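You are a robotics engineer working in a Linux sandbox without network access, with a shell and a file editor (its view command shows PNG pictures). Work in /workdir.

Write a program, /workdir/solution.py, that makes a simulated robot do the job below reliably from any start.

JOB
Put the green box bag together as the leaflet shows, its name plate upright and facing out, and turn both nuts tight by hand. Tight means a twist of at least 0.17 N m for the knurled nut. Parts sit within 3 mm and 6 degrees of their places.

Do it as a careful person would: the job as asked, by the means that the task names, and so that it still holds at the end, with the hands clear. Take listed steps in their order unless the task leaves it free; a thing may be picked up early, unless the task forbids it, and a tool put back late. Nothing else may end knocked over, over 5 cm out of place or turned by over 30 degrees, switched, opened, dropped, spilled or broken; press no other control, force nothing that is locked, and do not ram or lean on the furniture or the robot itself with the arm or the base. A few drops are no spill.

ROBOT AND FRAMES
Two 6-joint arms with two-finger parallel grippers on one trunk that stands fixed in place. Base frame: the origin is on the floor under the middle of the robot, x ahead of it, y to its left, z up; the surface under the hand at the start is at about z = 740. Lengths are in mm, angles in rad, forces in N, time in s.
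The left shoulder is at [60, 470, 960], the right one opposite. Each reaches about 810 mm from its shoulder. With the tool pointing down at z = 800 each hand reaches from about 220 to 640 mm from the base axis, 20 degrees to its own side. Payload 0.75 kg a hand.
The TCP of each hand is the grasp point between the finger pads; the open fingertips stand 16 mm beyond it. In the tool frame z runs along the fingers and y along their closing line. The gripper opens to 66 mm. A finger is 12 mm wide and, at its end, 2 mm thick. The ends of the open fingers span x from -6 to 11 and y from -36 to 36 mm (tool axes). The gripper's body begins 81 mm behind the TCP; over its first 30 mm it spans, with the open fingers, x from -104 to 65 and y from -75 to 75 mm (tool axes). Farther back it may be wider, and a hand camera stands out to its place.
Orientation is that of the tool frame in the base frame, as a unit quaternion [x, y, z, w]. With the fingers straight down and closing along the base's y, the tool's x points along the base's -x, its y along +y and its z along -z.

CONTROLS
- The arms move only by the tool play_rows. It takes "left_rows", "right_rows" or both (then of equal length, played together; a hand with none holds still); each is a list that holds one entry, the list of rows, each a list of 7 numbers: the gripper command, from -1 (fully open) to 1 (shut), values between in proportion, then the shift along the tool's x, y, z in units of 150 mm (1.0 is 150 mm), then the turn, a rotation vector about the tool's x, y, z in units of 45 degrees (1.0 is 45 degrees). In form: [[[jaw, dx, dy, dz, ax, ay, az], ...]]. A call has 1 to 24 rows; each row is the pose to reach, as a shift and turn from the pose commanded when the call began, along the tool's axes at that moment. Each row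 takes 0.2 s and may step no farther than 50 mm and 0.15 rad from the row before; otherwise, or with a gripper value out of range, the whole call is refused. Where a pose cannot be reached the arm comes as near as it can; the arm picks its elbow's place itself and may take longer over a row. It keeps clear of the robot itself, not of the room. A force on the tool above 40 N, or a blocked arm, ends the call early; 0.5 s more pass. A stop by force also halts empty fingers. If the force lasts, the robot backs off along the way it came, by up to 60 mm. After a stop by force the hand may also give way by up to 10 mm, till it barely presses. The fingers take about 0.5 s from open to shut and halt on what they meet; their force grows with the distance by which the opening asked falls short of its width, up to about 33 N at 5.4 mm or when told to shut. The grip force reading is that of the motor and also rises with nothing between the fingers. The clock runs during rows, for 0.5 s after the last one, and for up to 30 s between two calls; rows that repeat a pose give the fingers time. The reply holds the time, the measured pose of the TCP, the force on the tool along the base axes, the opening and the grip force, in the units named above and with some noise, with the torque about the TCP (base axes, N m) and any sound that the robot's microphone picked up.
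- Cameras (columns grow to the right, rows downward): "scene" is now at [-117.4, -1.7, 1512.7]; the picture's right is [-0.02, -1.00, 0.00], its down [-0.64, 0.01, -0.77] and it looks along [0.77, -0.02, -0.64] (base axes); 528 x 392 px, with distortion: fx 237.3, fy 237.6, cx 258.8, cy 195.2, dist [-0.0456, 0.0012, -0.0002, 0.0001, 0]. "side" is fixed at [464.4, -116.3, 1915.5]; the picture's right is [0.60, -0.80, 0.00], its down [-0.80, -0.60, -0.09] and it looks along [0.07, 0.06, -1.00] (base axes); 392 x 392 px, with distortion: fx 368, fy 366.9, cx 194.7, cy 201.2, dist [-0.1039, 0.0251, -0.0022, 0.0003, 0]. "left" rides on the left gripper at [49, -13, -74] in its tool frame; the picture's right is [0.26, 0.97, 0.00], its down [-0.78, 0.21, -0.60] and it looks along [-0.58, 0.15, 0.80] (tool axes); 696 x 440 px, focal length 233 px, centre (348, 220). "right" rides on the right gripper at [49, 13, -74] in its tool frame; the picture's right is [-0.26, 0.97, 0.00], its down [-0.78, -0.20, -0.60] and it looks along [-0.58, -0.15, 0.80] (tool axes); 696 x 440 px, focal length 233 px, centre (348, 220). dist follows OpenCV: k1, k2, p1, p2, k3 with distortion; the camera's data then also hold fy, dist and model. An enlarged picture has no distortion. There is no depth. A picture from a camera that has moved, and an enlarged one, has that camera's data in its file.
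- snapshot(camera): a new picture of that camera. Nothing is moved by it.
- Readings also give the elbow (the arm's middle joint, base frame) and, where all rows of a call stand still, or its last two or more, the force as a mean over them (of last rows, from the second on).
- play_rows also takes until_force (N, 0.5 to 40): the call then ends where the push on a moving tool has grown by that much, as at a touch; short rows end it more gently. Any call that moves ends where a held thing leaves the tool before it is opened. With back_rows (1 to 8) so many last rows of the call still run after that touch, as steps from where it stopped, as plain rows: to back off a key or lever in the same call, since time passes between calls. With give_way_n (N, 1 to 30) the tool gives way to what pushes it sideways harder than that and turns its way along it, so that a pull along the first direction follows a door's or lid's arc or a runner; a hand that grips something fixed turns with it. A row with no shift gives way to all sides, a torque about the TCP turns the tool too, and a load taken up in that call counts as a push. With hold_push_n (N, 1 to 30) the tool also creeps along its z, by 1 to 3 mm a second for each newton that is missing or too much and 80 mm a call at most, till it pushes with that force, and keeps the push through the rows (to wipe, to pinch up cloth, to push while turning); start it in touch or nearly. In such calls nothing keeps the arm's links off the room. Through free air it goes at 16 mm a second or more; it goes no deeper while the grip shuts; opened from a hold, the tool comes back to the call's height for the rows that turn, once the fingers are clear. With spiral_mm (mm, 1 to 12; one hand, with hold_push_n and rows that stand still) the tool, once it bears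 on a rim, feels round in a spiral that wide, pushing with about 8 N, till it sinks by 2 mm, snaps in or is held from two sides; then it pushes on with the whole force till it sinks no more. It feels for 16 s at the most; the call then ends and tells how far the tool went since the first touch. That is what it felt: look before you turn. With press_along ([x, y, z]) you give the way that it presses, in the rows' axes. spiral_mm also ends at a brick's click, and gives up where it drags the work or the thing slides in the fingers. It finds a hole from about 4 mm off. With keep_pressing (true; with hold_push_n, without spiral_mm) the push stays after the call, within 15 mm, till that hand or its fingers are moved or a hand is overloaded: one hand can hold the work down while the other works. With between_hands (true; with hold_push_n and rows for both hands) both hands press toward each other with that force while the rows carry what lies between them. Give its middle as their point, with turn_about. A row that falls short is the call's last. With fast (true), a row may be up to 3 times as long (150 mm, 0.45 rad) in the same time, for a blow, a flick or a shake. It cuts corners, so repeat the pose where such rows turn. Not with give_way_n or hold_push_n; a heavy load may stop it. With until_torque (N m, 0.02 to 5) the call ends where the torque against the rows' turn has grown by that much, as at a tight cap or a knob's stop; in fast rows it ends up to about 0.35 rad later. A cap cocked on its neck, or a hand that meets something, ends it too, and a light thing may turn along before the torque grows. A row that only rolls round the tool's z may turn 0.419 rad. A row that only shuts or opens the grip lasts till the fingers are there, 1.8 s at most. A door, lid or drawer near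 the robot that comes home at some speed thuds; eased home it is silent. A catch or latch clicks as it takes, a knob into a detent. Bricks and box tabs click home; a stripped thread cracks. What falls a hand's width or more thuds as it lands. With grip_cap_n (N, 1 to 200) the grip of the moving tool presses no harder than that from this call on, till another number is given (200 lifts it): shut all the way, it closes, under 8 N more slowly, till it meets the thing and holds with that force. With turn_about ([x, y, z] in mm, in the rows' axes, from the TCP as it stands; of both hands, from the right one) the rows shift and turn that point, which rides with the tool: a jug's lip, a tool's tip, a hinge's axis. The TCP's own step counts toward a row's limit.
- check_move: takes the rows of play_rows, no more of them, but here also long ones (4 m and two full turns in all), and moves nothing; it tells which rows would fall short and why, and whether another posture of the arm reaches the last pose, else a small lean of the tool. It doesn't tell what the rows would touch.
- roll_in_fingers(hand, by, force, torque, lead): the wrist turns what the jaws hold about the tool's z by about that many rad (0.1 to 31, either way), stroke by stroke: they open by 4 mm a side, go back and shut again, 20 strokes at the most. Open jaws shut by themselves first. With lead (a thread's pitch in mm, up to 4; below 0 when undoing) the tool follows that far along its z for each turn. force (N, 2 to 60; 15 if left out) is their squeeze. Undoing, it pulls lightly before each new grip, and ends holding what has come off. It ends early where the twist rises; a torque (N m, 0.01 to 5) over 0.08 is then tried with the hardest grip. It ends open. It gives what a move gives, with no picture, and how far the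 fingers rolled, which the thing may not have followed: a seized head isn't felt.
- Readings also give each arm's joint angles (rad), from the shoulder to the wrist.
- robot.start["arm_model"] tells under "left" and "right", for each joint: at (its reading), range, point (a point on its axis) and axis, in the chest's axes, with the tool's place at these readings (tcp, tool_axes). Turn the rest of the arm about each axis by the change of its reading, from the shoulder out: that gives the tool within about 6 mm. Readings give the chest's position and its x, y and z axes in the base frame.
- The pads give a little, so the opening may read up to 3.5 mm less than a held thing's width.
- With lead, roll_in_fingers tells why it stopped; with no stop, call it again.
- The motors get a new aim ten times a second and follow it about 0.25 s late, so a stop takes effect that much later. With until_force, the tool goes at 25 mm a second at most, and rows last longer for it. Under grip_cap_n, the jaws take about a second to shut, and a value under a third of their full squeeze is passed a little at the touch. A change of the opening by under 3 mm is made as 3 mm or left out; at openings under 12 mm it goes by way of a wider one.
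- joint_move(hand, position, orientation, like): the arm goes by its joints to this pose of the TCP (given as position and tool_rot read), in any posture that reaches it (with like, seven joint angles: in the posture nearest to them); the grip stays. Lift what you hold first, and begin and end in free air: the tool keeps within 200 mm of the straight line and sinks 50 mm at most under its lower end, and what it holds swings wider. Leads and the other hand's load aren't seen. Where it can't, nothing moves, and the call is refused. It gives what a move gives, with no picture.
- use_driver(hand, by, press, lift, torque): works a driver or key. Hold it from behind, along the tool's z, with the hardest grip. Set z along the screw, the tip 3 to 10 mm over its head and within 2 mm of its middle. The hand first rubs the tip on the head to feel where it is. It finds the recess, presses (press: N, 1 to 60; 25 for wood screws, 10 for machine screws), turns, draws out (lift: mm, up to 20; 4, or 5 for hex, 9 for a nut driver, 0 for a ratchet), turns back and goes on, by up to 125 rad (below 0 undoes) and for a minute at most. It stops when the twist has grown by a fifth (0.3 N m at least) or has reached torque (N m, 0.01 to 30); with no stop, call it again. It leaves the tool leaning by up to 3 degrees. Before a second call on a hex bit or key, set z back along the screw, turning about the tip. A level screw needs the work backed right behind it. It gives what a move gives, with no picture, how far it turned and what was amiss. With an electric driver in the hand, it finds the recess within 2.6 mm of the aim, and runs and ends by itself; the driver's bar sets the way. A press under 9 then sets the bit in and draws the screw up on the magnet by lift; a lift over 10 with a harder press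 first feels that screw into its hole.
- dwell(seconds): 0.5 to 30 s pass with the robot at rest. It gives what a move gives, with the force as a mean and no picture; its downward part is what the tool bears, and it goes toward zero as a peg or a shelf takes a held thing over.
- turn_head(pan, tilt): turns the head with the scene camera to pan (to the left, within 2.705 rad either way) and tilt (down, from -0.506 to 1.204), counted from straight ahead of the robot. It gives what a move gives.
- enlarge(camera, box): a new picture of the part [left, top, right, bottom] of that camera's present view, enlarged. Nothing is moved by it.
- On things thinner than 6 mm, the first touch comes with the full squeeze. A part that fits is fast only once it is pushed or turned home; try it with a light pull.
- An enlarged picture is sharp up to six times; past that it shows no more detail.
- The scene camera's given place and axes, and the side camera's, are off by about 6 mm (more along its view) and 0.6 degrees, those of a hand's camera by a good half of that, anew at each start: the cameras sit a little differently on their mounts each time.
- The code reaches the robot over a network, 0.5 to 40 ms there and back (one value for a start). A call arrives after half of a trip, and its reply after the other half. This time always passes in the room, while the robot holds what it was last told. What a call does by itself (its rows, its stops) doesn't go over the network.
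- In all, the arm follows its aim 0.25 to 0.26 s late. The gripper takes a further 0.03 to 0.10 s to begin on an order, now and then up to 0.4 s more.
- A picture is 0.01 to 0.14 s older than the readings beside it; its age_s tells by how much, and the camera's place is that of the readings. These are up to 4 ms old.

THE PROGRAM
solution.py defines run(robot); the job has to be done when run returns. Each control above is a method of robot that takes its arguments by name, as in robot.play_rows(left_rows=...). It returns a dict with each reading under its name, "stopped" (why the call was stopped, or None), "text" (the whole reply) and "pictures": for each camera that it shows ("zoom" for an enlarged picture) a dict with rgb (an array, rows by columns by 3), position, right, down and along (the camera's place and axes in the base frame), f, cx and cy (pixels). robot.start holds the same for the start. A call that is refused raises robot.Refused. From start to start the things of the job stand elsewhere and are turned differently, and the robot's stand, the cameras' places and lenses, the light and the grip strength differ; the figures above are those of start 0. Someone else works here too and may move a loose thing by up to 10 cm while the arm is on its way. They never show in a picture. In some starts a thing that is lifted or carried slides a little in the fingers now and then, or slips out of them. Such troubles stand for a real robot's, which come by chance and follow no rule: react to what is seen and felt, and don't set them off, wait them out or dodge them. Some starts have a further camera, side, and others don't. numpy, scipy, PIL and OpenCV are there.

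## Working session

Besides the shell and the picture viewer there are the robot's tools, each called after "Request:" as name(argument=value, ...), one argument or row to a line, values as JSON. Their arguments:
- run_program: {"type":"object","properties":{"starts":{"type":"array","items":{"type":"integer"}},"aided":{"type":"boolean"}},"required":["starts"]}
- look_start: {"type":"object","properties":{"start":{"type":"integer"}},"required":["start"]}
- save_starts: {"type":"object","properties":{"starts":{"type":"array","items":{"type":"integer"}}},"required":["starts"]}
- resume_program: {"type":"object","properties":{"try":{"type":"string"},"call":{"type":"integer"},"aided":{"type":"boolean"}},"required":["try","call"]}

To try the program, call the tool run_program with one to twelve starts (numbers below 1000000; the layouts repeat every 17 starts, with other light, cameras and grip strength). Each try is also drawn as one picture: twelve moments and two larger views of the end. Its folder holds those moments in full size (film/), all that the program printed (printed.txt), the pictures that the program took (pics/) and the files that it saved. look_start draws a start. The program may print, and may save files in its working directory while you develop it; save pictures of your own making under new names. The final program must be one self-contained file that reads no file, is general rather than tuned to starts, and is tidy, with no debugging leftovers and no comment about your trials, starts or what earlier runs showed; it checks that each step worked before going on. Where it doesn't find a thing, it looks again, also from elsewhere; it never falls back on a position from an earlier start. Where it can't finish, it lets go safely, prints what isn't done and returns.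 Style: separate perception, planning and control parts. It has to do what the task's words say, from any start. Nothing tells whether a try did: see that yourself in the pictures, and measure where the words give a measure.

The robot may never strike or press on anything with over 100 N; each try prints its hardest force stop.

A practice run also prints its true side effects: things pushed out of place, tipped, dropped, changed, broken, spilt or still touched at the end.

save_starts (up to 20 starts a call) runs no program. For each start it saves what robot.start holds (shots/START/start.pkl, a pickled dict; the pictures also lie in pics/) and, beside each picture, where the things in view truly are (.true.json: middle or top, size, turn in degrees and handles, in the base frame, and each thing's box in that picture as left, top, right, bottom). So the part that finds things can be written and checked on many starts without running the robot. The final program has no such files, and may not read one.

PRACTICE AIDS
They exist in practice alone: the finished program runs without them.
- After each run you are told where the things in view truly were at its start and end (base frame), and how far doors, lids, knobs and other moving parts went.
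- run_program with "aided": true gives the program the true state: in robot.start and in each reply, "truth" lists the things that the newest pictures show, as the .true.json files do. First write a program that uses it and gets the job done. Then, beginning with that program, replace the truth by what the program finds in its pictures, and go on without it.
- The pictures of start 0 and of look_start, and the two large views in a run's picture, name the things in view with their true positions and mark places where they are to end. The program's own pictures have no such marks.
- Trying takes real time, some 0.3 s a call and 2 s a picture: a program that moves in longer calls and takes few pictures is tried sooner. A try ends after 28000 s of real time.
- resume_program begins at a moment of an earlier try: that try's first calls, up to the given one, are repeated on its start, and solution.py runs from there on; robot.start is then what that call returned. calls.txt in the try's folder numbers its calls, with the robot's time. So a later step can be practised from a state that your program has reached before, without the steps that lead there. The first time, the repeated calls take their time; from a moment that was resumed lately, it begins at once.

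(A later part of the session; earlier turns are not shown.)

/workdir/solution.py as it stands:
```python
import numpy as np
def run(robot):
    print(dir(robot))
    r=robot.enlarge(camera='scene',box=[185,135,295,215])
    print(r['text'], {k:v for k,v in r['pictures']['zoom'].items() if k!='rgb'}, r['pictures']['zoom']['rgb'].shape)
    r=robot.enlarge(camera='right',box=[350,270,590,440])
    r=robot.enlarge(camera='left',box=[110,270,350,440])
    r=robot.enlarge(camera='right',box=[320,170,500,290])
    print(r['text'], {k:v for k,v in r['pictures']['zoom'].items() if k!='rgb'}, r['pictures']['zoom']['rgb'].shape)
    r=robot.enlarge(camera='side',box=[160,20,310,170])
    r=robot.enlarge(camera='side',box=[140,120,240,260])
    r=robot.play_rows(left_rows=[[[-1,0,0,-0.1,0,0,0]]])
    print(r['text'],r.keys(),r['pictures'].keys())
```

View /workdir/pics/a.png

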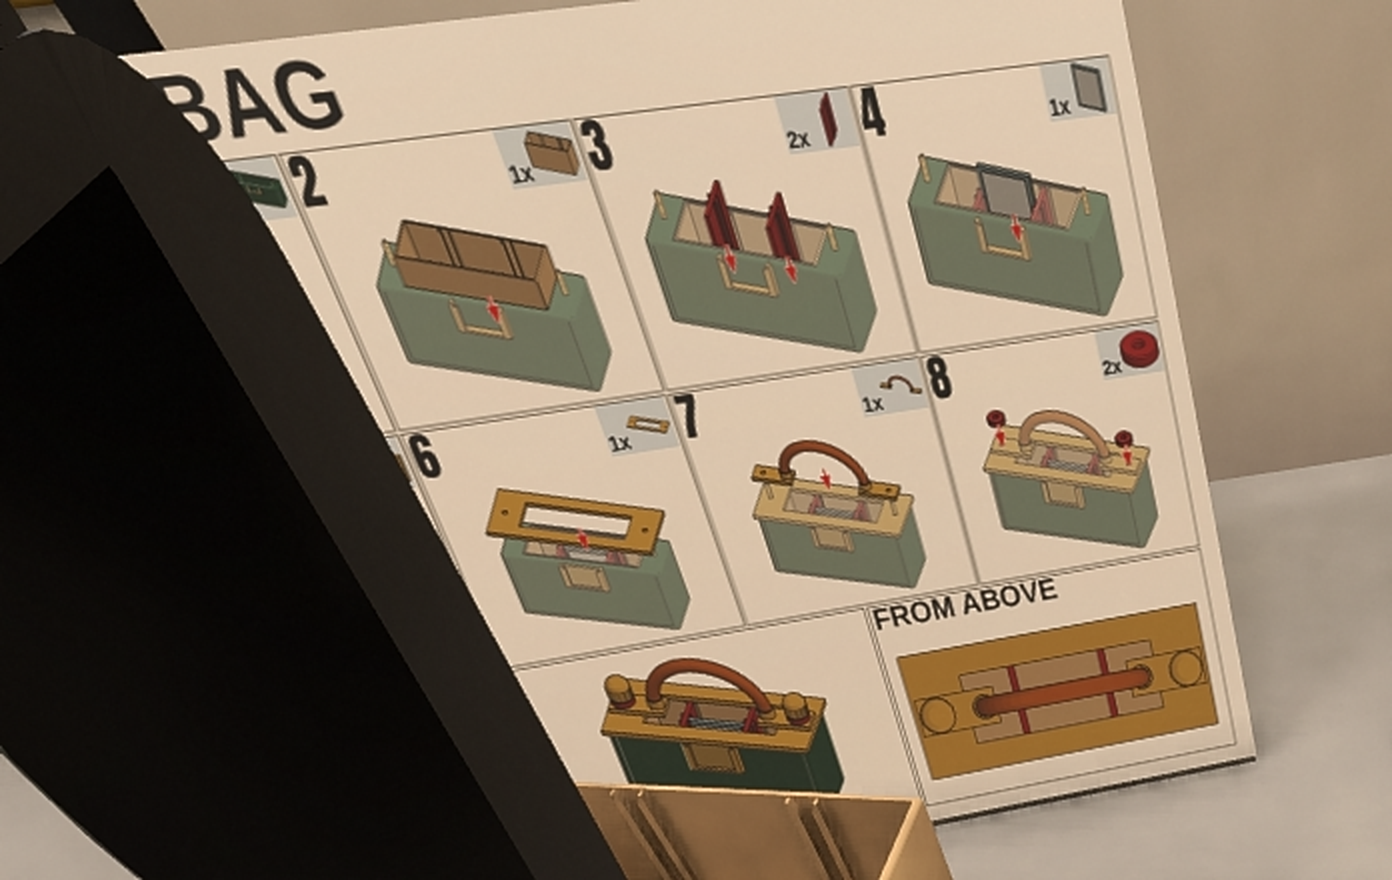

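View /workdir/pics/c.png

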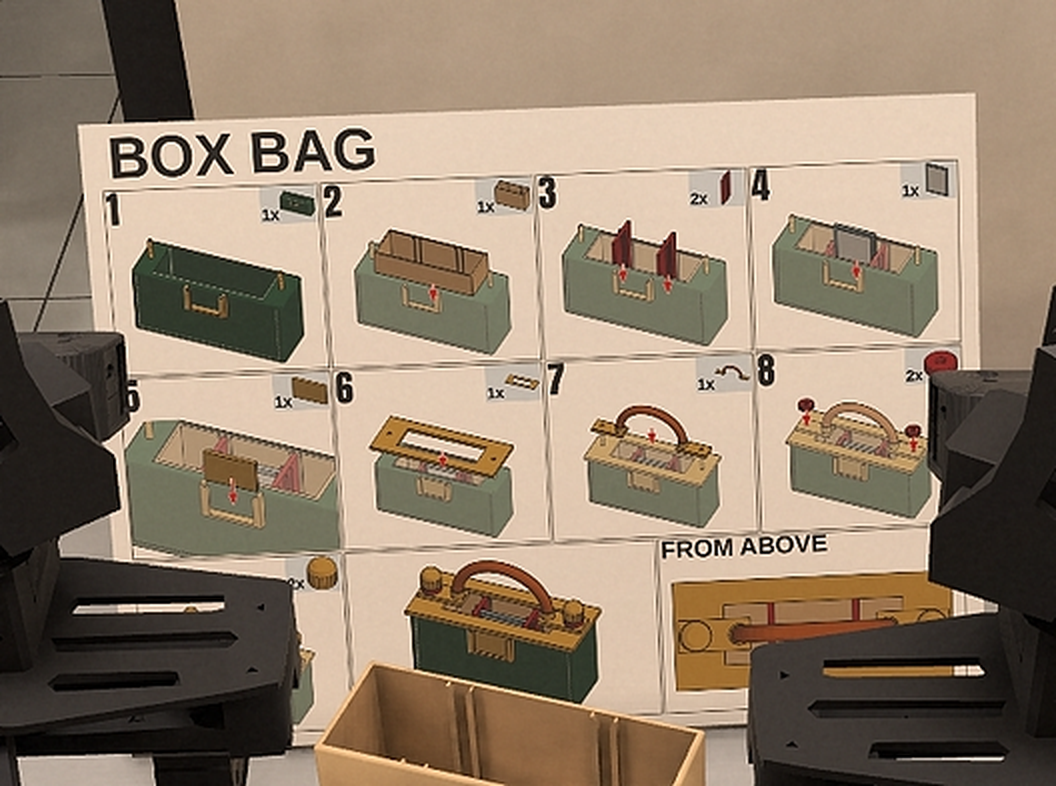

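View /workdir/runs/002_start0/film.png

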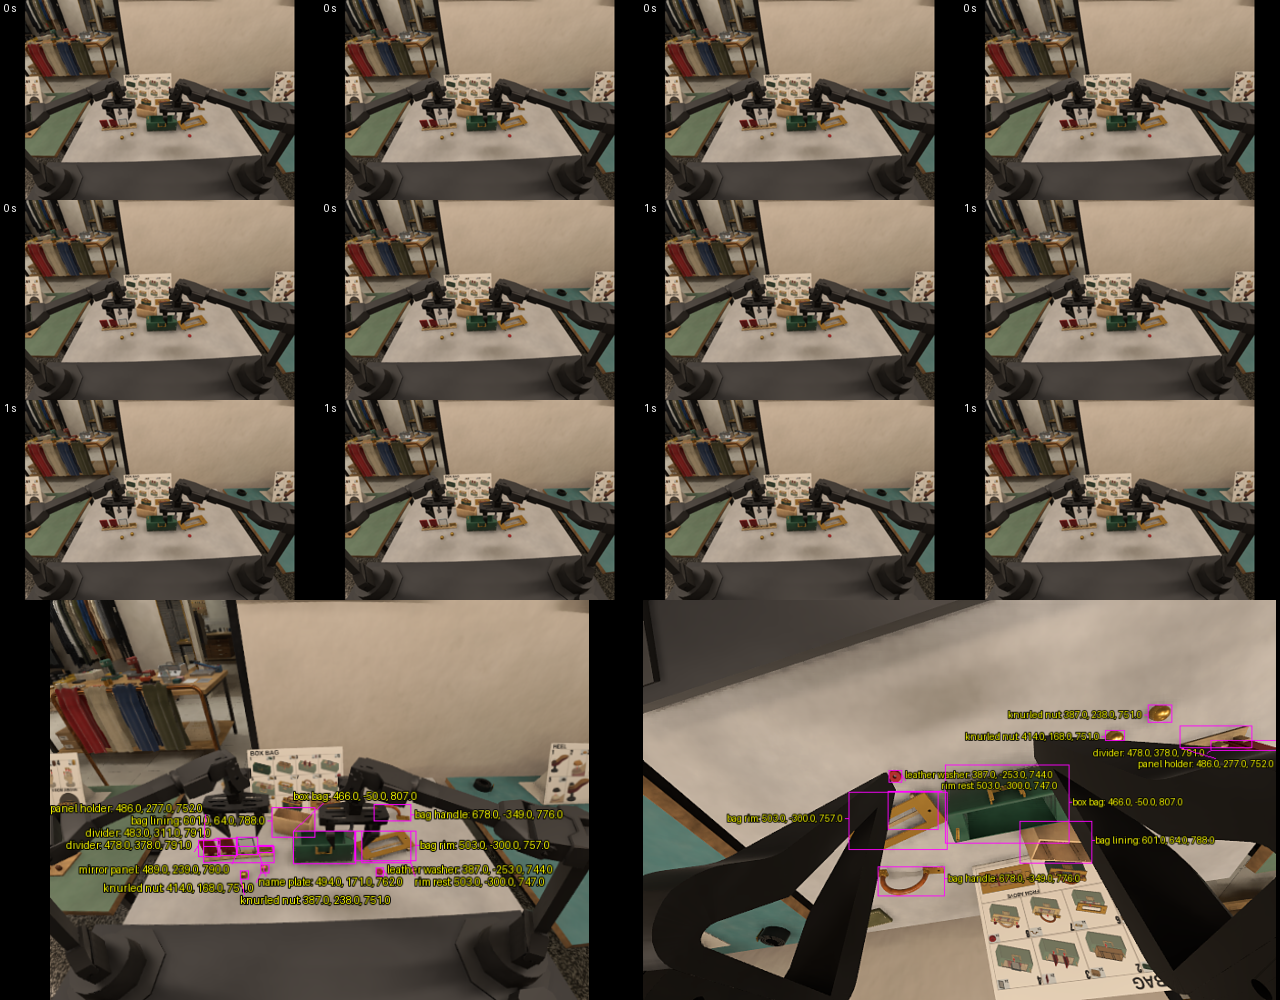

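```bash
cd /workdir; cat > k0.py <<'E'
import pickle,numpy as np
from scipy.spatial.transform import Rotation as Rot
np.set_printoptions(precision=3,suppress=True,linewidth=150)
for s in (0,5,13):
  d=pickle.load(open(f'shots/{s}/start.pkl','rb'))
  for h in ('left','right'):
    m=d['arm_model'][h]
    P=np.array(m['point']);A=np.array(m['axis']);at=np.array(m['at'])
    R=np.eye(3);t=np.zeros(3)
    print(h,at)
    for i in range(7):
        p=R@P[i]+t;a=R@A[i]
        if s==0:print(i,p,a)
        if i==2: continue
        Q=Rot.from_rotvec(a/np.linalg.norm(a)*(-at[i])).as_matrix()
        R=Q@R;t=Q@(t-p)+p
    print(R@np.array(m['tcp'])+t,(R@np.array(m['tool_axes']).T).T.ravel())
    c=d['pictures'][h]; Rt=Rot.from_quat(d[h+'_tool_rot']).as_matrix()
    print('cam',Rt.T@(np.array(c['position'])-d[h+'_position']),[Rt.T@np.array(c[k]) for k in('right','down','along')],c['f'],c['cx'],c['cy'])
for s in range(17):
  d=pickle.load(open(f'shots/{s}/start.pkl','rb'))
  print(s,[(k,round(c['f'],1),c['cx'],c['cy'],c['rgb'].shape[:2]) for k,c in d['pictures'].items()],d['pictures']['scene']['position'])
E
python3 k0.py
```

```text
left [0.878 0.131 0.    1.456 0.002 1.571 0.874]
0 [ 60. 470. -48.] [ 0.  0. -1.]
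1 [ 60. 470.   0.] [0. 1. 0.]
2 [ 60. 470.   0.] [0. 0. 0.]
3 [119.564 469.969 300.042] [0. 1. 0.]
4 [119.587 469.953 500.048] [-0.  0. -1.]
5 [119.598 470.016 600.045] [-0.  1.  0.]
6 [119.61  469.966 704.859] [-0.  0. -1.]
[119.576 469.936 799.771] [ 1.    -0.001  0.001  0.001  1.     0.    -0.001 -0.     1.   ]
cam [ 48.187 -12.553 -73.65 ] [array([ 0.257,  0.966, -0.002]), array([-0.776,  0.205, -0.596]), array([-0.575,  0.155,  0.803])] 233.1 348.0 220.0
right [1.052 0.242 0.    1.266 0.001 1.649 1.048]
0 [  60.  -470.   -48.1] [0. 0. 1.]
1 [  60. -470.   -0.] [-0.  1.  0.]
2 [  60. -470.   -0.] [0. 0. 0.]
3 [ 119.62  -469.995  300.017] [-0.  1. -0.]
4 [ 119.675 -470.012  499.943] [0. 0. 1.]
5 [ 119.656 -470.039  599.977] [-0.  1. -0.]
6 [ 119.723 -469.989  704.691] [-0.  0.  1.]
[ 119.577 -469.945  799.701] [ 1.     0.001  0.001 -0.001  1.    -0.    -0.001  0.     1.   ]
cam [ 47.839  12.902 -73.878] [array([-0.256,  0.967, -0.   ]), array([-0.776, -0.206, -0.596]), array([-0.576, -0.153,  0.803])] 233.1 348.0 220.0
left [ 0.685  0.032  0.     1.454 -0.001  1.669  0.682]
[119.336 470.015 799.767] [ 1.    -0.001  0.001  0.001  1.    -0.    -0.001  0.     1.   ]
cam [ 48.412 -12.558 -73.648] [array([ 0.255,  0.967, -0.   ]), array([-0.776,  0.205, -0.597]), array([-0.577,  0.153,  0.802])] 233.1 348.0 220.0
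right [-0.453  0.056  0.     1.765 -0.002  1.351 -0.451]
[ 119.517 -470.021  799.706] [ 1.     0.001  0.001 -0.001  1.    -0.    -0.001 -0.     1.   ]
cam [ 48.369  13.252 -74.039] [array([-0.257,  0.967, -0.001]), array([-0.776, -0.207, -0.596]), array([-0.576, -0.152,  0.803])] 233.1 348.0 220.0
left [-0.825  0.032  0.     1.494 -0.001  1.643 -0.824]
[119.375 469.995 799.685] [ 1.    -0.001  0.001  0.001  1.    -0.    -0.001  0.     1.   ]
cam [ 48.259 -12.588 -73.606] [array([ 0.256,  0.967, -0.002]), array([-0.777,  0.205, -0.596]), array([-0.575,  0.154,  0.803])] 233.1 348.0 220.0
right [ 0.916  0.324  0.     1.248 -0.     1.585  0.913]
[ 119.547 -469.946  799.895] [ 1.     0.001  0.001 -0.001  1.     0.    -0.001  0.     1.   ]
cam [ 48.165  12.808 -73.875] [array([-0.255,  0.967, -0.001]), array([-0.777, -0.206, -0.595]), array([-0.576, -0.151,  0.804])] 233.1 348.0 220.0
0 [('scene', 237.3, 258.8, 195.2, (392, 528)), ('right', 233.1, 348.0, 220.0, (440, 696)), ('left', 233.1, 348.0, 220.0, (440, 696)), ('side', 368.0, 194.7, 201.2, (392, 392))] [-117.4   -1.7 1512.7]
1 [('scene', 230.7, 258.8, 195.2, (392, 528)), ('right', 233.1, 348.0, 220.0, (440, 696)), ('left', 233.1, 348.0, 220.0, (440, 696)), ('side', 342.5, 194.7, 201.2, (392, 392))] [-137.8  -13.9 1485.5]
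2 [('scene', 240.5, 258.8, 195.2, (392, 528)), ('right', 233.1, 348.0, 220.0, (440, 696)), ('left', 233.1, 348.0, 220.0, (440, 696)), ('side', 390.5, 194.7, 201.2, (392, 392))] [-119.3  -14.1 1511. ]
3 [('scene', 235.1, 258.8, 195.2, (392, 528)), ('right', 233.1, 348.0, 220.0, (440, 696)), ('left', 233.1, 348.0, 220.0, (440, 696)), ('side', 326.4, 194.7, 201.2, (392, 392))] [-121.1   -5.6 1506. ]
4 [('scene', 260.9, 258.8, 195.2, (392, 528)), ('right', 233.1, 348.0, 220.0, (440, 696)), ('left', 233.1, 348.0, 220.0, (440, 696)), ('side', 380.4, 194.7, 201.2, (392, 392))] [-124.4   -9.8 1501.2]
5 [('scene', 235.5, 258.8, 195.2, (392, 528)), ('right', 233.1, 348.0, 220.0, (440, 696)), ('left', 233.1, 348.0, 220.0, (440, 696)), ('side', 397.7, 194.7, 201.2, (392, 392))] [-124.7   18.9 1503.3]
6 [('scene', 260.2, 258.8, 195.2, (392, 528)), ('right', 233.1, 348.0, 220.0, (440, 696)), ('left', 233.1, 348.0, 220.0, (440, 696)), ('side', 360.7, 194.7, 201.2, (392, 392))] [-124.6    9.4 1500.9]
7 [('scene', 284.6, 258.8, 195.2, (392, 528)), ('right', 233.1, 348.0, 220.0, (440, 696)), ('left', 233.1, 348.0, 220.0, (440, 696)), ('side', 366.3, 194.7, 201.2, (392, 392))] [-128.4   -0.7 1493. ]
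8 [('scene', 298.2, 258.8, 195.2, (392, 528)), ('right', 233.1, 348.0, 220.0, (440, 696)), ('left', 233.1, 348.0, 220.0, (440, 696)), ('side', 451.3, 194.7, 201.2, (392, 392))] [-127.4   -6.4 1496.4]
9 [('scene', 289.1, 258.8, 195.2, (392, 528)), ('right', 233.1, 348.0, 220.0, (440, 696)), ('left', 233.1, 348.0, 220.0, (440, 696)), ('side', 323.1, 194.7, 201.2, (392, 392))] [-121.    -7.  1506.3]
10 [('scene', 249.6, 258.8, 195.2, (392, 528)), ('right', 233.1, 348.0, 220.0, (440, 696)), ('left', 233.1, 348.0, 220.0, (440, 696)), ('side', 354.6, 194.7, 201.2, (392, 392))] [-121.4  -15.  1507.6]
11 [('scene', 241.1, 258.8, 195.2, (392, 528)), ('right', 233.1, 348.0, 220.0, (440, 696)), ('left', 233.1, 348.0, 220.0, (440, 696)), ('side', 303.6, 194.7, 201.2, (392, 392))] [-125.    -0.1 1499.4]
12 [('scene', 271.5, 258.8, 195.2, (392, 528)), ('right', 233.1, 348.0, 220.0, (440, 696)), ('left', 233.1, 348.0, 220.0, (440, 696)), ('side', 332.5, 194.7, 201.2, (392, 392))] [-134.8   -1.6 1487.1]
13 [('scene', 284.4, 258.8, 195.2, (392, 528)), ('right', 233.1, 348.0, 220.0, (440, 696)), ('left', 233.1, 348.0, 220.0, (440, 696)), ('side', 326.9, 194.7, 201.2, (392, 392))] [-135.2   -4.1 1486.8]
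14 [('scene', 279.1, 258.8, 195.2, (392, 528)), ('right', 233.1, 348.0, 220.0, (440, 696)), ('left', 233.1, 348.0, 220.0, (440, 696)), ('side', 439.3, 194.7, 201.2, (392, 392))] [-128.7   12.1 1495.5]
15 [('scene', 277.2, 258.8, 195.2, (392, 528)), ('right', 233.1, 348.0, 220.0, (440, 696)), ('left', 233.1, 348.0, 220.0, (440, 696)), ('side', 352.9, 194.7, 201.2, (392, 392))] [-124.5   -0.2 1500.2]
16 [('scene', 279.5, 258.8, 195.2, (392, 528)), ('right', 233.1, 348.0, 220.0, (440, 696)), ('left', 233.1, 348.0, 220.0, (440, 696)), ('side', 416.5, 194.7, 201.2, (392, 392))] [-134.    12.9 1489.3]
```

```bash
cd /workdir; mkdir -p src exp
cat > exp/lib0.py <<'E'
import numpy as np, pickle, time
from scipy.spatial.transform import Rotation as Rot
np.set_printoptions(precision=2,suppress=True,linewidth=160)
SGN={'left':-1,'right':1}
SH={'left':np.array([60,470,960.]),'right':np.array([60,-470,960.])}
def Rx(a): c,s=np.cos(a),np.sin(a); return np.array([[1,0,0],[0,c,-s],[0,s,c]])
def Ry(a): c,s=np.cos(a),np.sin(a); return np.array([[c,0,s],[0,1,0],[-s,0,c]])
def Rz(a): c,s=np.cos(a),np.sin(a); return np.array([[c,-s,0],[s,c,0],[0,0,1]])
def TT(R=np.eye(3),p=(0,0,0)):
    T=np.eye(4);T[:3,:3]=R;T[:3,3]=p;return T
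inv=np.linalg.inv
D=np.pi/180
def down(yaw=0,pitch=0,roll=0): return Rz(yaw)@Ry(np.pi)@Ry(pitch)@Rx(roll)
LO=np.array([-3.054,-1.815,0.035,-3.054,-1.8326,-3.054]);HI=np.array([3.054,1.2217,3.1067,3.054,2.199,3.054])
def fk(h,q):
    s=SGN[h];R=Rz(s*q[0])@Ry(q[1]);p=SH[h]+R@[59.55,0,300];R=R@Ry(q[2]);p=p+R@[0,0,300]
    R=R@Rz(s*q[3])@Ry(q[4])@Rz(s*q[5]);return TT(R,p+R[:,2]*199.8)
def ik(h,T):
    s=SGN[h];w=T[:3,3]-199.8*T[:3,2]-SH[h];az=np.arctan2(w[1],w[0]);r=np.hypot(w[0],w[1]);d=np.linalg.norm(w)
    a=np.hypot(59.55,300);o=np.arctan2(59.55,300)
    c=(d*d-a*a-9e4)/(2*a*300)
    if abs(c)>1: return None
    e=np.arccos(c);q1=np.arctan2(r,w[2])-np.arctan2(300*np.sin(e),a+300*np.cos(e))-o;q2=e+o
    M=(Rz(az)@Ry(q1+q2)).T@T[:3,:3]
    q4=np.arccos(np.clip(M[2,2],-1,1));q3=np.arctan2(M[1,2],M[0,2]);q5=np.arctan2(M[2,1],-M[2,0])
    return np.array([s*az,q1,q2,s*q3,q4,s*q5])
def ok(h,T):
    q=ik(h,T);return q is not None and (q>LO+.03).all() and (q<HI-.03).all()
CAMP={'left':np.array([48.3,-12.7,-73.8]),'right':np.array([48.3,12.7,-73.8])}
CAMR={'left':np.array([[0.256,0.967,-0.001],[-0.776,0.205,-0.596],[-0.576,0.153,0.803]]).T,'right':np.array([[-0.256,0.967,-0.001],[-0.776,-0.206,-0.596],[-0.576,-0.153,0.803]]).T}
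class R0:
    def __init__(s,robot):
        s.r=robot;s.last=robot.start;s.cmd={h:s.pose(h) for h in SGN};s.jaw={h:-1 for h in SGN};s.log=[]
    def pose(s,h): return TT(Rot.from_quat(s.last[h+'_tool_rot']).as_matrix(),s.last[h+'_position'])
    def q(s,h): return np.delete(s.last[h+'_joint angles'],2)
    def call(s,name,**k):
        r=getattr(s.r,name)(**k)
        if 'left_position' in r: s.last=r
        s.log.append((name,k,{a:b for a,b in r.items() if a!='pictures'},{h:T.copy() for h,T in s.cmd.items()}))
        if r['stopped']: print('STOP',name,r['stopped'])
        return r
    def move(s,h,T,step=40,astep=0.13,hold=0,**k):
        while True:
            d=inv(s.cmd[h])@T;rv=Rot.from_matrix(d[:3,:3]).as_rotvec();p=d[:3,3]
            n=int(max(1,np.ceil(np.linalg.norm(p)/step),np.ceil(np.linalg.norm(rv)/astep)))
            m=min(n,24-hold)
            rows=[[s.jaw[h],*(p*i/n/150),*(rv*i/n/(np.pi/4))] for i in list(range(1,m+1))+[m]*hold]
            s.cmd[h]=s.cmd[h]@TT(Rot.from_rotvec(rv*m/n).as_matrix(),p*m/n)
            r=s.call('play_rows',**{h+'_rows':[[list(map(float,x)) for x in rows]]},**k)
            if m==n or r['stopped']: return r
    def jmove(s,h,T):
        s.cmd[h]=T.copy()
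        return s.call('joint_move',hand=h,position=T[:3,3].tolist(),orientation=Rot.from_matrix(T[:3,:3]).as_quat().tolist())
    def grip(s,h,j,n=3,**k):
        s.jaw[h]=j;return s.call('play_rows',**{h+'_rows':[[[j,0,0,0,0,0,0]]*n]},**k)
    def snap(s,c): return s.call('snapshot',camera=c)['pictures'][c]
    def zoom(s,c,box): return s.call('enlarge',camera=c,box=[float(b) for b in box])['pictures']['zoom']
    def save(s): pickle.dump(s.log,open('log.pkl','wb'))
def proj(c,P):
    d=np.asarray(P)-c['position'];z=d@c['along'];return np.stack([c['cx']+c['f']*(d@c['right'])/z,c['cy']+c['f']*(d@c['down'])/z],-1)
def viewpose(h,target,R,dist,uv=(348,130)):
    ray=CAMR[h]@np.array([(uv[0]-348)/233.1,(uv[1]-220)/233.1,1]);ray/=np.linalg.norm(ray)
    return TT(R,np.asarray(target)-R@(CAMP[h]+ray*dist))
E
cat > exp/e1.py <<'E'
def run(robot):
    b=R0(robot)
    def look(h,t,R,dist,w=230,uv=(348,130),name=''):
        T=viewpose(h,t,R,dist,uv)
        if not ok(h,T): print('unreach',name); return
        hi=max(b.cmd[h][2,3],T[2,3],950)
        A=b.cmd[h].copy();A[2,3]=hi;B=T.copy();B[2,3]=hi
        b.move(h,A);b.move(h,B);b.move(h,T,hold=1)
        print(name,len(b.log),T[:3,3],b.pose(h)[:3,3]-T[:3,3],b.q(h)-ik(h,T))
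        c=b.snap(h);u=proj(c,t)
        b.zoom(h,[u[0]-w/2,max(0,u[1]-w*.316),u[0]+w/2,max(0,u[1]-w*.316)+w*.632])
    b.move('left',TT(down(),[250,450,1000]));b.move('right',TT(down(),[250,-450,1000]))
    c=b.snap('scene')
    for t,w in (([466,-50,810],88),([490,270,780],110),([601,64,790],88),([560,-320,760],110)):
        u=proj(c,t);b.zoom('scene',[u[0]-w/2,u[1]-w*.37,u[0]+w/2,u[1]+w*.37])
    look('right',[466,-50,840],down(0,-10*D),260,300,name='bag')
    look('right',[426,-50,830],down(0,-40*D),180,200,name='bagfront')
    look('right',[466,-145,860],down(0,-20*D),170,116,name='stud')
    look('right',[503,-300,757],down(15*D),240,300,name='rim')
    look('right',[678,-349,776],down(-10*D,-25*D),240,300,name='handle')
    look('right',[387,-253,744],down(0,-20*D),160,116,name='washer')
    b.move('right',TT(down(),[250,-450,1000]))
    look('left',[414,168,751],down(0,-20*D),170,116,name='nut')
    look('left',[492,205,770],down(0,-35*D),200,200,name='plate')
    look('left',[480,345,790],down(0,-30*D),200,230,name='div')
    look('left',[480,345,800],down(0,10*D),200,200,name='divtop')
    look('left',[601,64,810],down(-19*D,-20*D),220,230,name='lining')
    b.grip('left',1);b.snap('left')
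    b.save()
E
cat exp/lib0.py exp/e1.py > solution.py
```

```text
(no output)
```

Request:
run_program(
  starts=[0],
  aided=true,
)

```text
start 0: the program ran to its end; ended at 50 s after 65 calls; force stops 0; side effects: none; picture: runs/003_start0/film.png
truly, at the start (base frame, mm): bag lining middle [601.0, 64.0, 788.0], turned 71.0 degrees; divider middle [478.0, 378.0, 791.0], turned -86.0 degrees; divider middle [483.0, 311.0, 791.0], turned -86.0 degrees; mirror panel middle [489.0, 239.0, 790.0], turned -86.0 degrees; name plate middle [494.0, 171.0, 762.0], turned -86.0 degrees; bag rim middle [503.0, -300.0, 757.0], turned -75.0 degrees; bag handle middle [678.0, -349.0, 776.0], turned 79.0 degrees; leather washer middle [564.0, -83.0, 744.0], turned -166.0 degrees; leather washer middle [387.0, -253.0, 744.0], turned 99.0 degrees; knurled nut middle [414.0, 168.0, 751.0], turned 87.0 degrees; knurled nut middle [387.0, 238.0, 751.0], turned 168.0 degrees; box bag middle [466.0, -50.0, 807.0], turned -90.0 degrees; panel holder middle [486.0, 277.0, 752.0], turned -86.0 degrees; rim rest middle [503.0, -300.0, 747.0], turned -75.0 degrees
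truly, at the end (base frame, mm): bag lining middle [601.0, 64.0, 788.0], turned 71.0 degrees; divider middle [478.0, 378.0, 791.0], turned -86.0 degrees; divider middle [483.0, 311.0, 791.0], turned -86.0 degrees; mirror panel middle [489.0, 239.0, 790.0], turned -86.0 degrees; name plate middle [494.0, 171.0, 762.0], turned -86.0 degrees; bag rim middle [503.0, -300.0, 757.0], turned -75.0 degrees; bag handle middle [678.0, -349.0, 776.0], turned 79.0 degrees; leather washer middle [564.0, -83.0, 744.0], turned -166.0 degrees; leather washer middle [387.0, -253.0, 744.0], turned 99.0 degrees; knurled nut middle [414.0, 168.0, 751.0], turned 87.0 degrees; knurled nut middle [387.0, 238.0, 751.0], turned 168.0 degrees; box bag middle [466.0, -50.0, 807.0], turned -90.0 degrees; leaflet middle [796.0, 51.0, 873.0], turned -88.0 degrees; panel holder middle [486.0, 277.0, 752.0], turned -86.0 degrees; rim rest middle [503.0, -300.0, 747.0], turned -75.0 degrees
bag 10 [ 416.85  -44.88 1010.84] [-1.85  0.18  2.46] [ 0.    0.   -0.01  0.01  0.02 -0.  ]
bagfront 15 [363.38 -50.36 907.57] [0.22 2.46 6.43] [ 0.   -0.01 -0.01  0.01  0.01 -0.01]
stud 20 [ 439.4  -146.05  946.14] [ 0.1   1.95 -1.54] [ 0.    0.01 -0.01  0.01  0.01 -0.  ]
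rim 25 [ 488.91 -299.89  914.5 ] [ 0.99 -0.31  3.7 ] [-0.01 -0.01 -0.    0.01  0.   -0.01]
handle 30 [ 600.98 -331.61  913.01] [1.32 2.61 2.09] [-0.    0.   -0.02  0.02  0.01 -0.01]
washer 35 [ 366.12 -254.73  821.96] [0.38 4.23 5.34] [ 0.01 -0.01 -0.01  0.02  0.01 -0.  ]
nut 41 [387.41 168.99 837.13] [ 0.19 -0.09  3.67] [-0.   -0.01  0.01  0.   -0.    0.  ]
plate 46 [421.1  203.92 865.56] [ 1.3  -1.12  8.14] [-0.   -0.02 -0.01  0.02  0.   -0.02]
div 51 [417.7  343.92 891.38] [ 0.2  -0.92  4.32] [ 0.   -0.01 -0.    0.01  0.   -0.  ]
divtop 56 [497.44 343.92 917.71] [ 0.26 -0.72  3.09] [-0.   -0.   -0.    0.01  0.   -0.  ]
lining 61 [548.02  79.65 937.01] [-2.02 -1.75  4.59] [ 0.   -0.01  0.    0.01  0.   -0.  ]
```

```bash
cd /workdir; ls runs/003_start0 runs/003_start0/pics/*.png | xargs -n1 basename | tr '\n' ' '; cat > mont.py <<'E'
import sys
from PIL import Image, ImageDraw
def mont(files,out,cols=2,rot=None,scale=1):
    ims=[Image.open(f).convert('RGB') for f in files]
    ims=[i.rotate(180) if (rot if rot is not None else i.size==(696,440)) else i for i in ims]
    ims=[i.resize((int(i.width*scale),int(i.height*scale)),Image.LANCZOS) for i in ims]
    w=max(i.width for i in ims);h=max(i.height for i in ims)
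    M=Image.new('RGB',(w*cols,h*((len(ims)+cols-1)//cols)))
    for k,i in enumerate(ims):
        ImageDraw.Draw(i).text((3,3),files[k].split('/')[-1],fill=(0,255,255))
        M.paste(i,(k%cols*w,k//cols*h))
    M.save(out)
if __name__=='__main__':
    import glob
    d=sys.argv[1];cols=int(sys.argv[2]);sc=float(sys.argv[3])
    d=glob.glob(f'runs/{d}*')[0]
    mont([glob.glob(f'{d}/pics/{int(n):03d}_*.png')[0] for n in sys.argv[4:]],'pics/m.png',cols,scale=sc)
E
```

```text
000_left.png 000_right.png 000_scene.png 000_side.png 003_scene.png 004_zoom.png 005_zoom.png 006_zoom.png 007_zoom.png 011_right.png 012_zoom.png 017_right.png 018_zoom.png 023_right.png 024_zoom.png 028_right.png 029_zoom.png 034_right.png 035_zoom.png 040_right.png 041_zoom.png 047_left.png 048_zoom.png 053_left.png 054_zoom.png 058_left.png 059_zoom.png 064_left.png 065_zoom.png 069_left.png 070_zoom.png 073_left.png 003_start0: calls.txt film film.png log.pkl pics printed.txt solution.py 
```

```bash
cd /workdir; python3 mont.py 003 2 1.4 4 5 6 7; cp pics/m.png pics/a.png;  python3 mont.py 003 2 1 11 12 17 18 23 24; cp pics/m.png pics/b.png
```

```text
(no output)
```

View /workdir/pics/a.png

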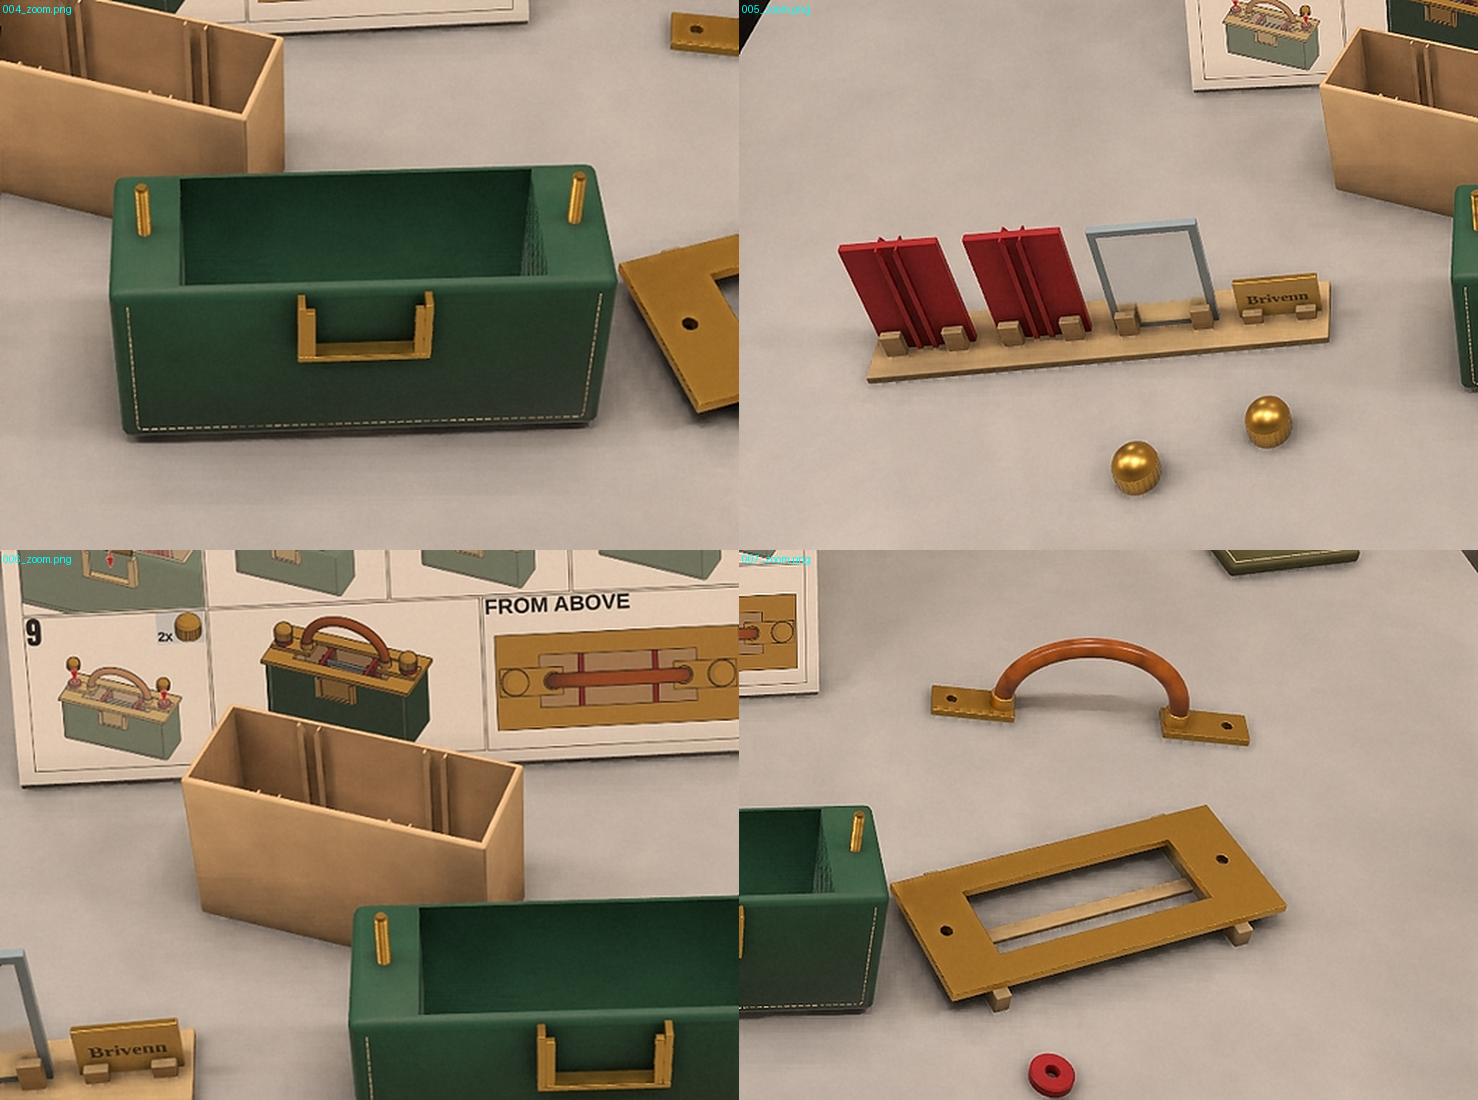

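View /workdir/pics/b.png

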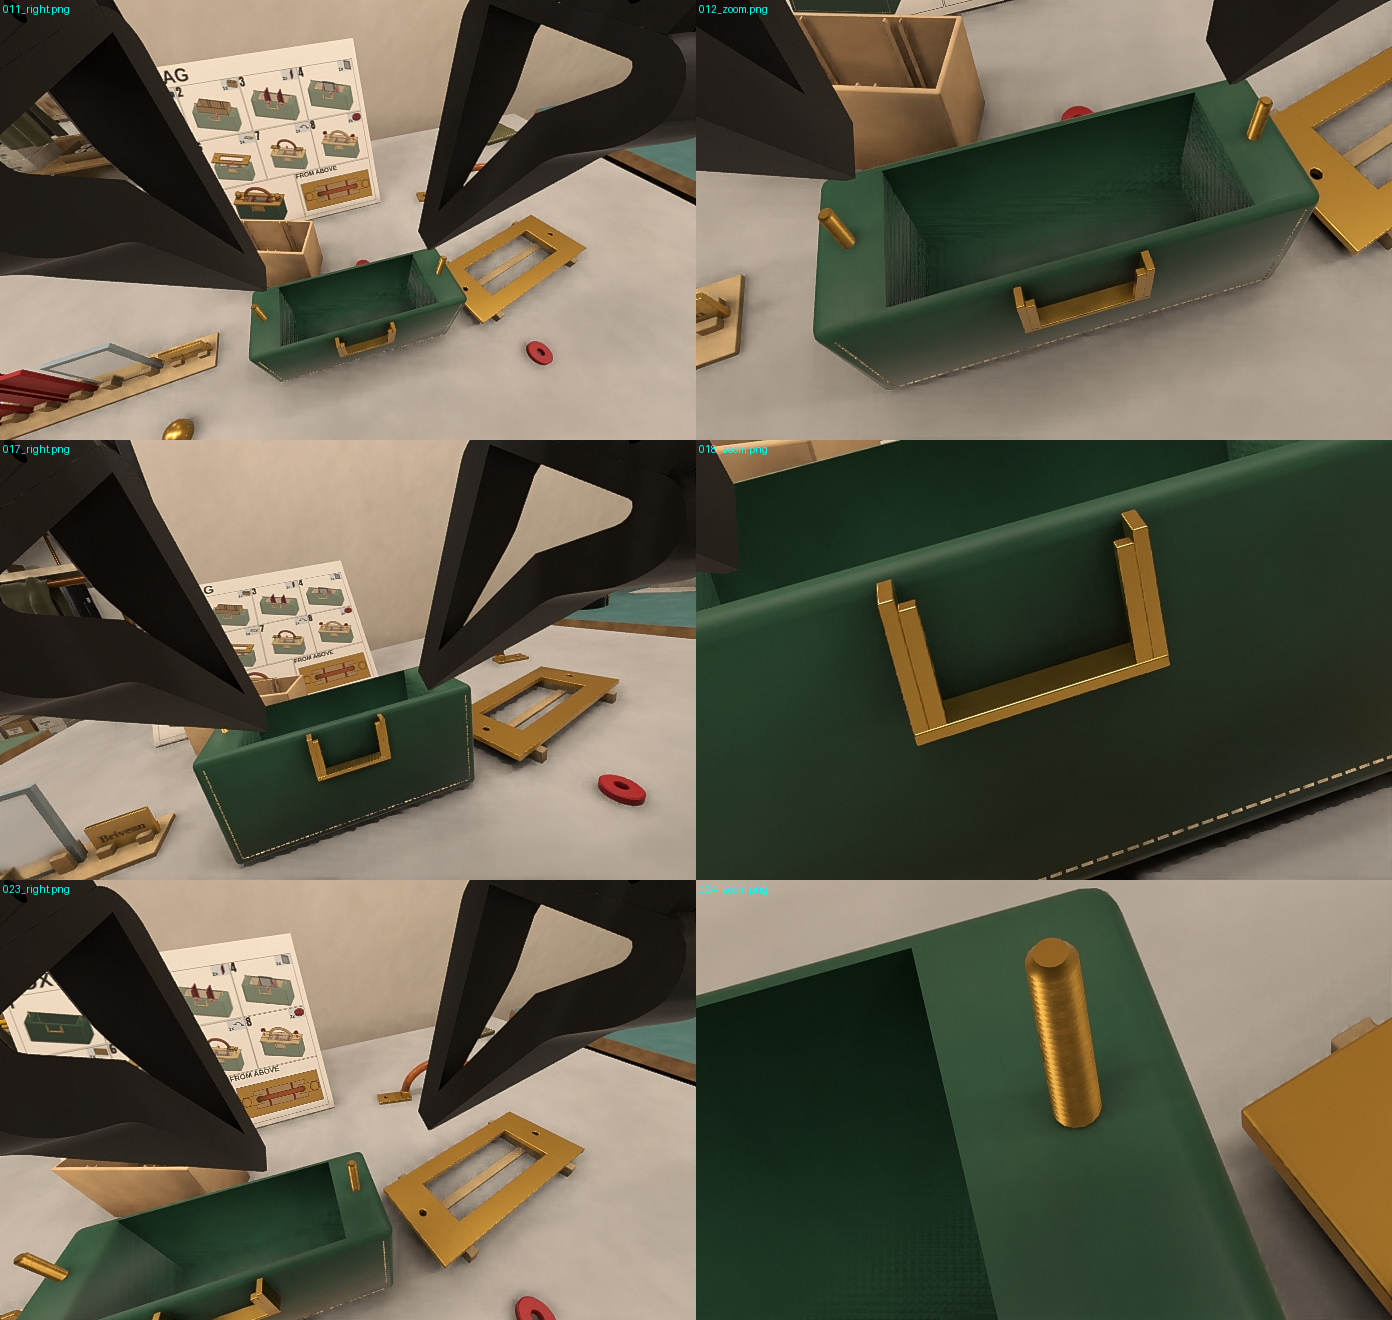

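```bash
cd /workdir; python3 mont.py 003 2 1 29 35 41 48 54 59 65 70; cp pics/m.png pics/a.png;  python3 mont.py 003 2 1.2 3 73
```

```text
(no output)
```

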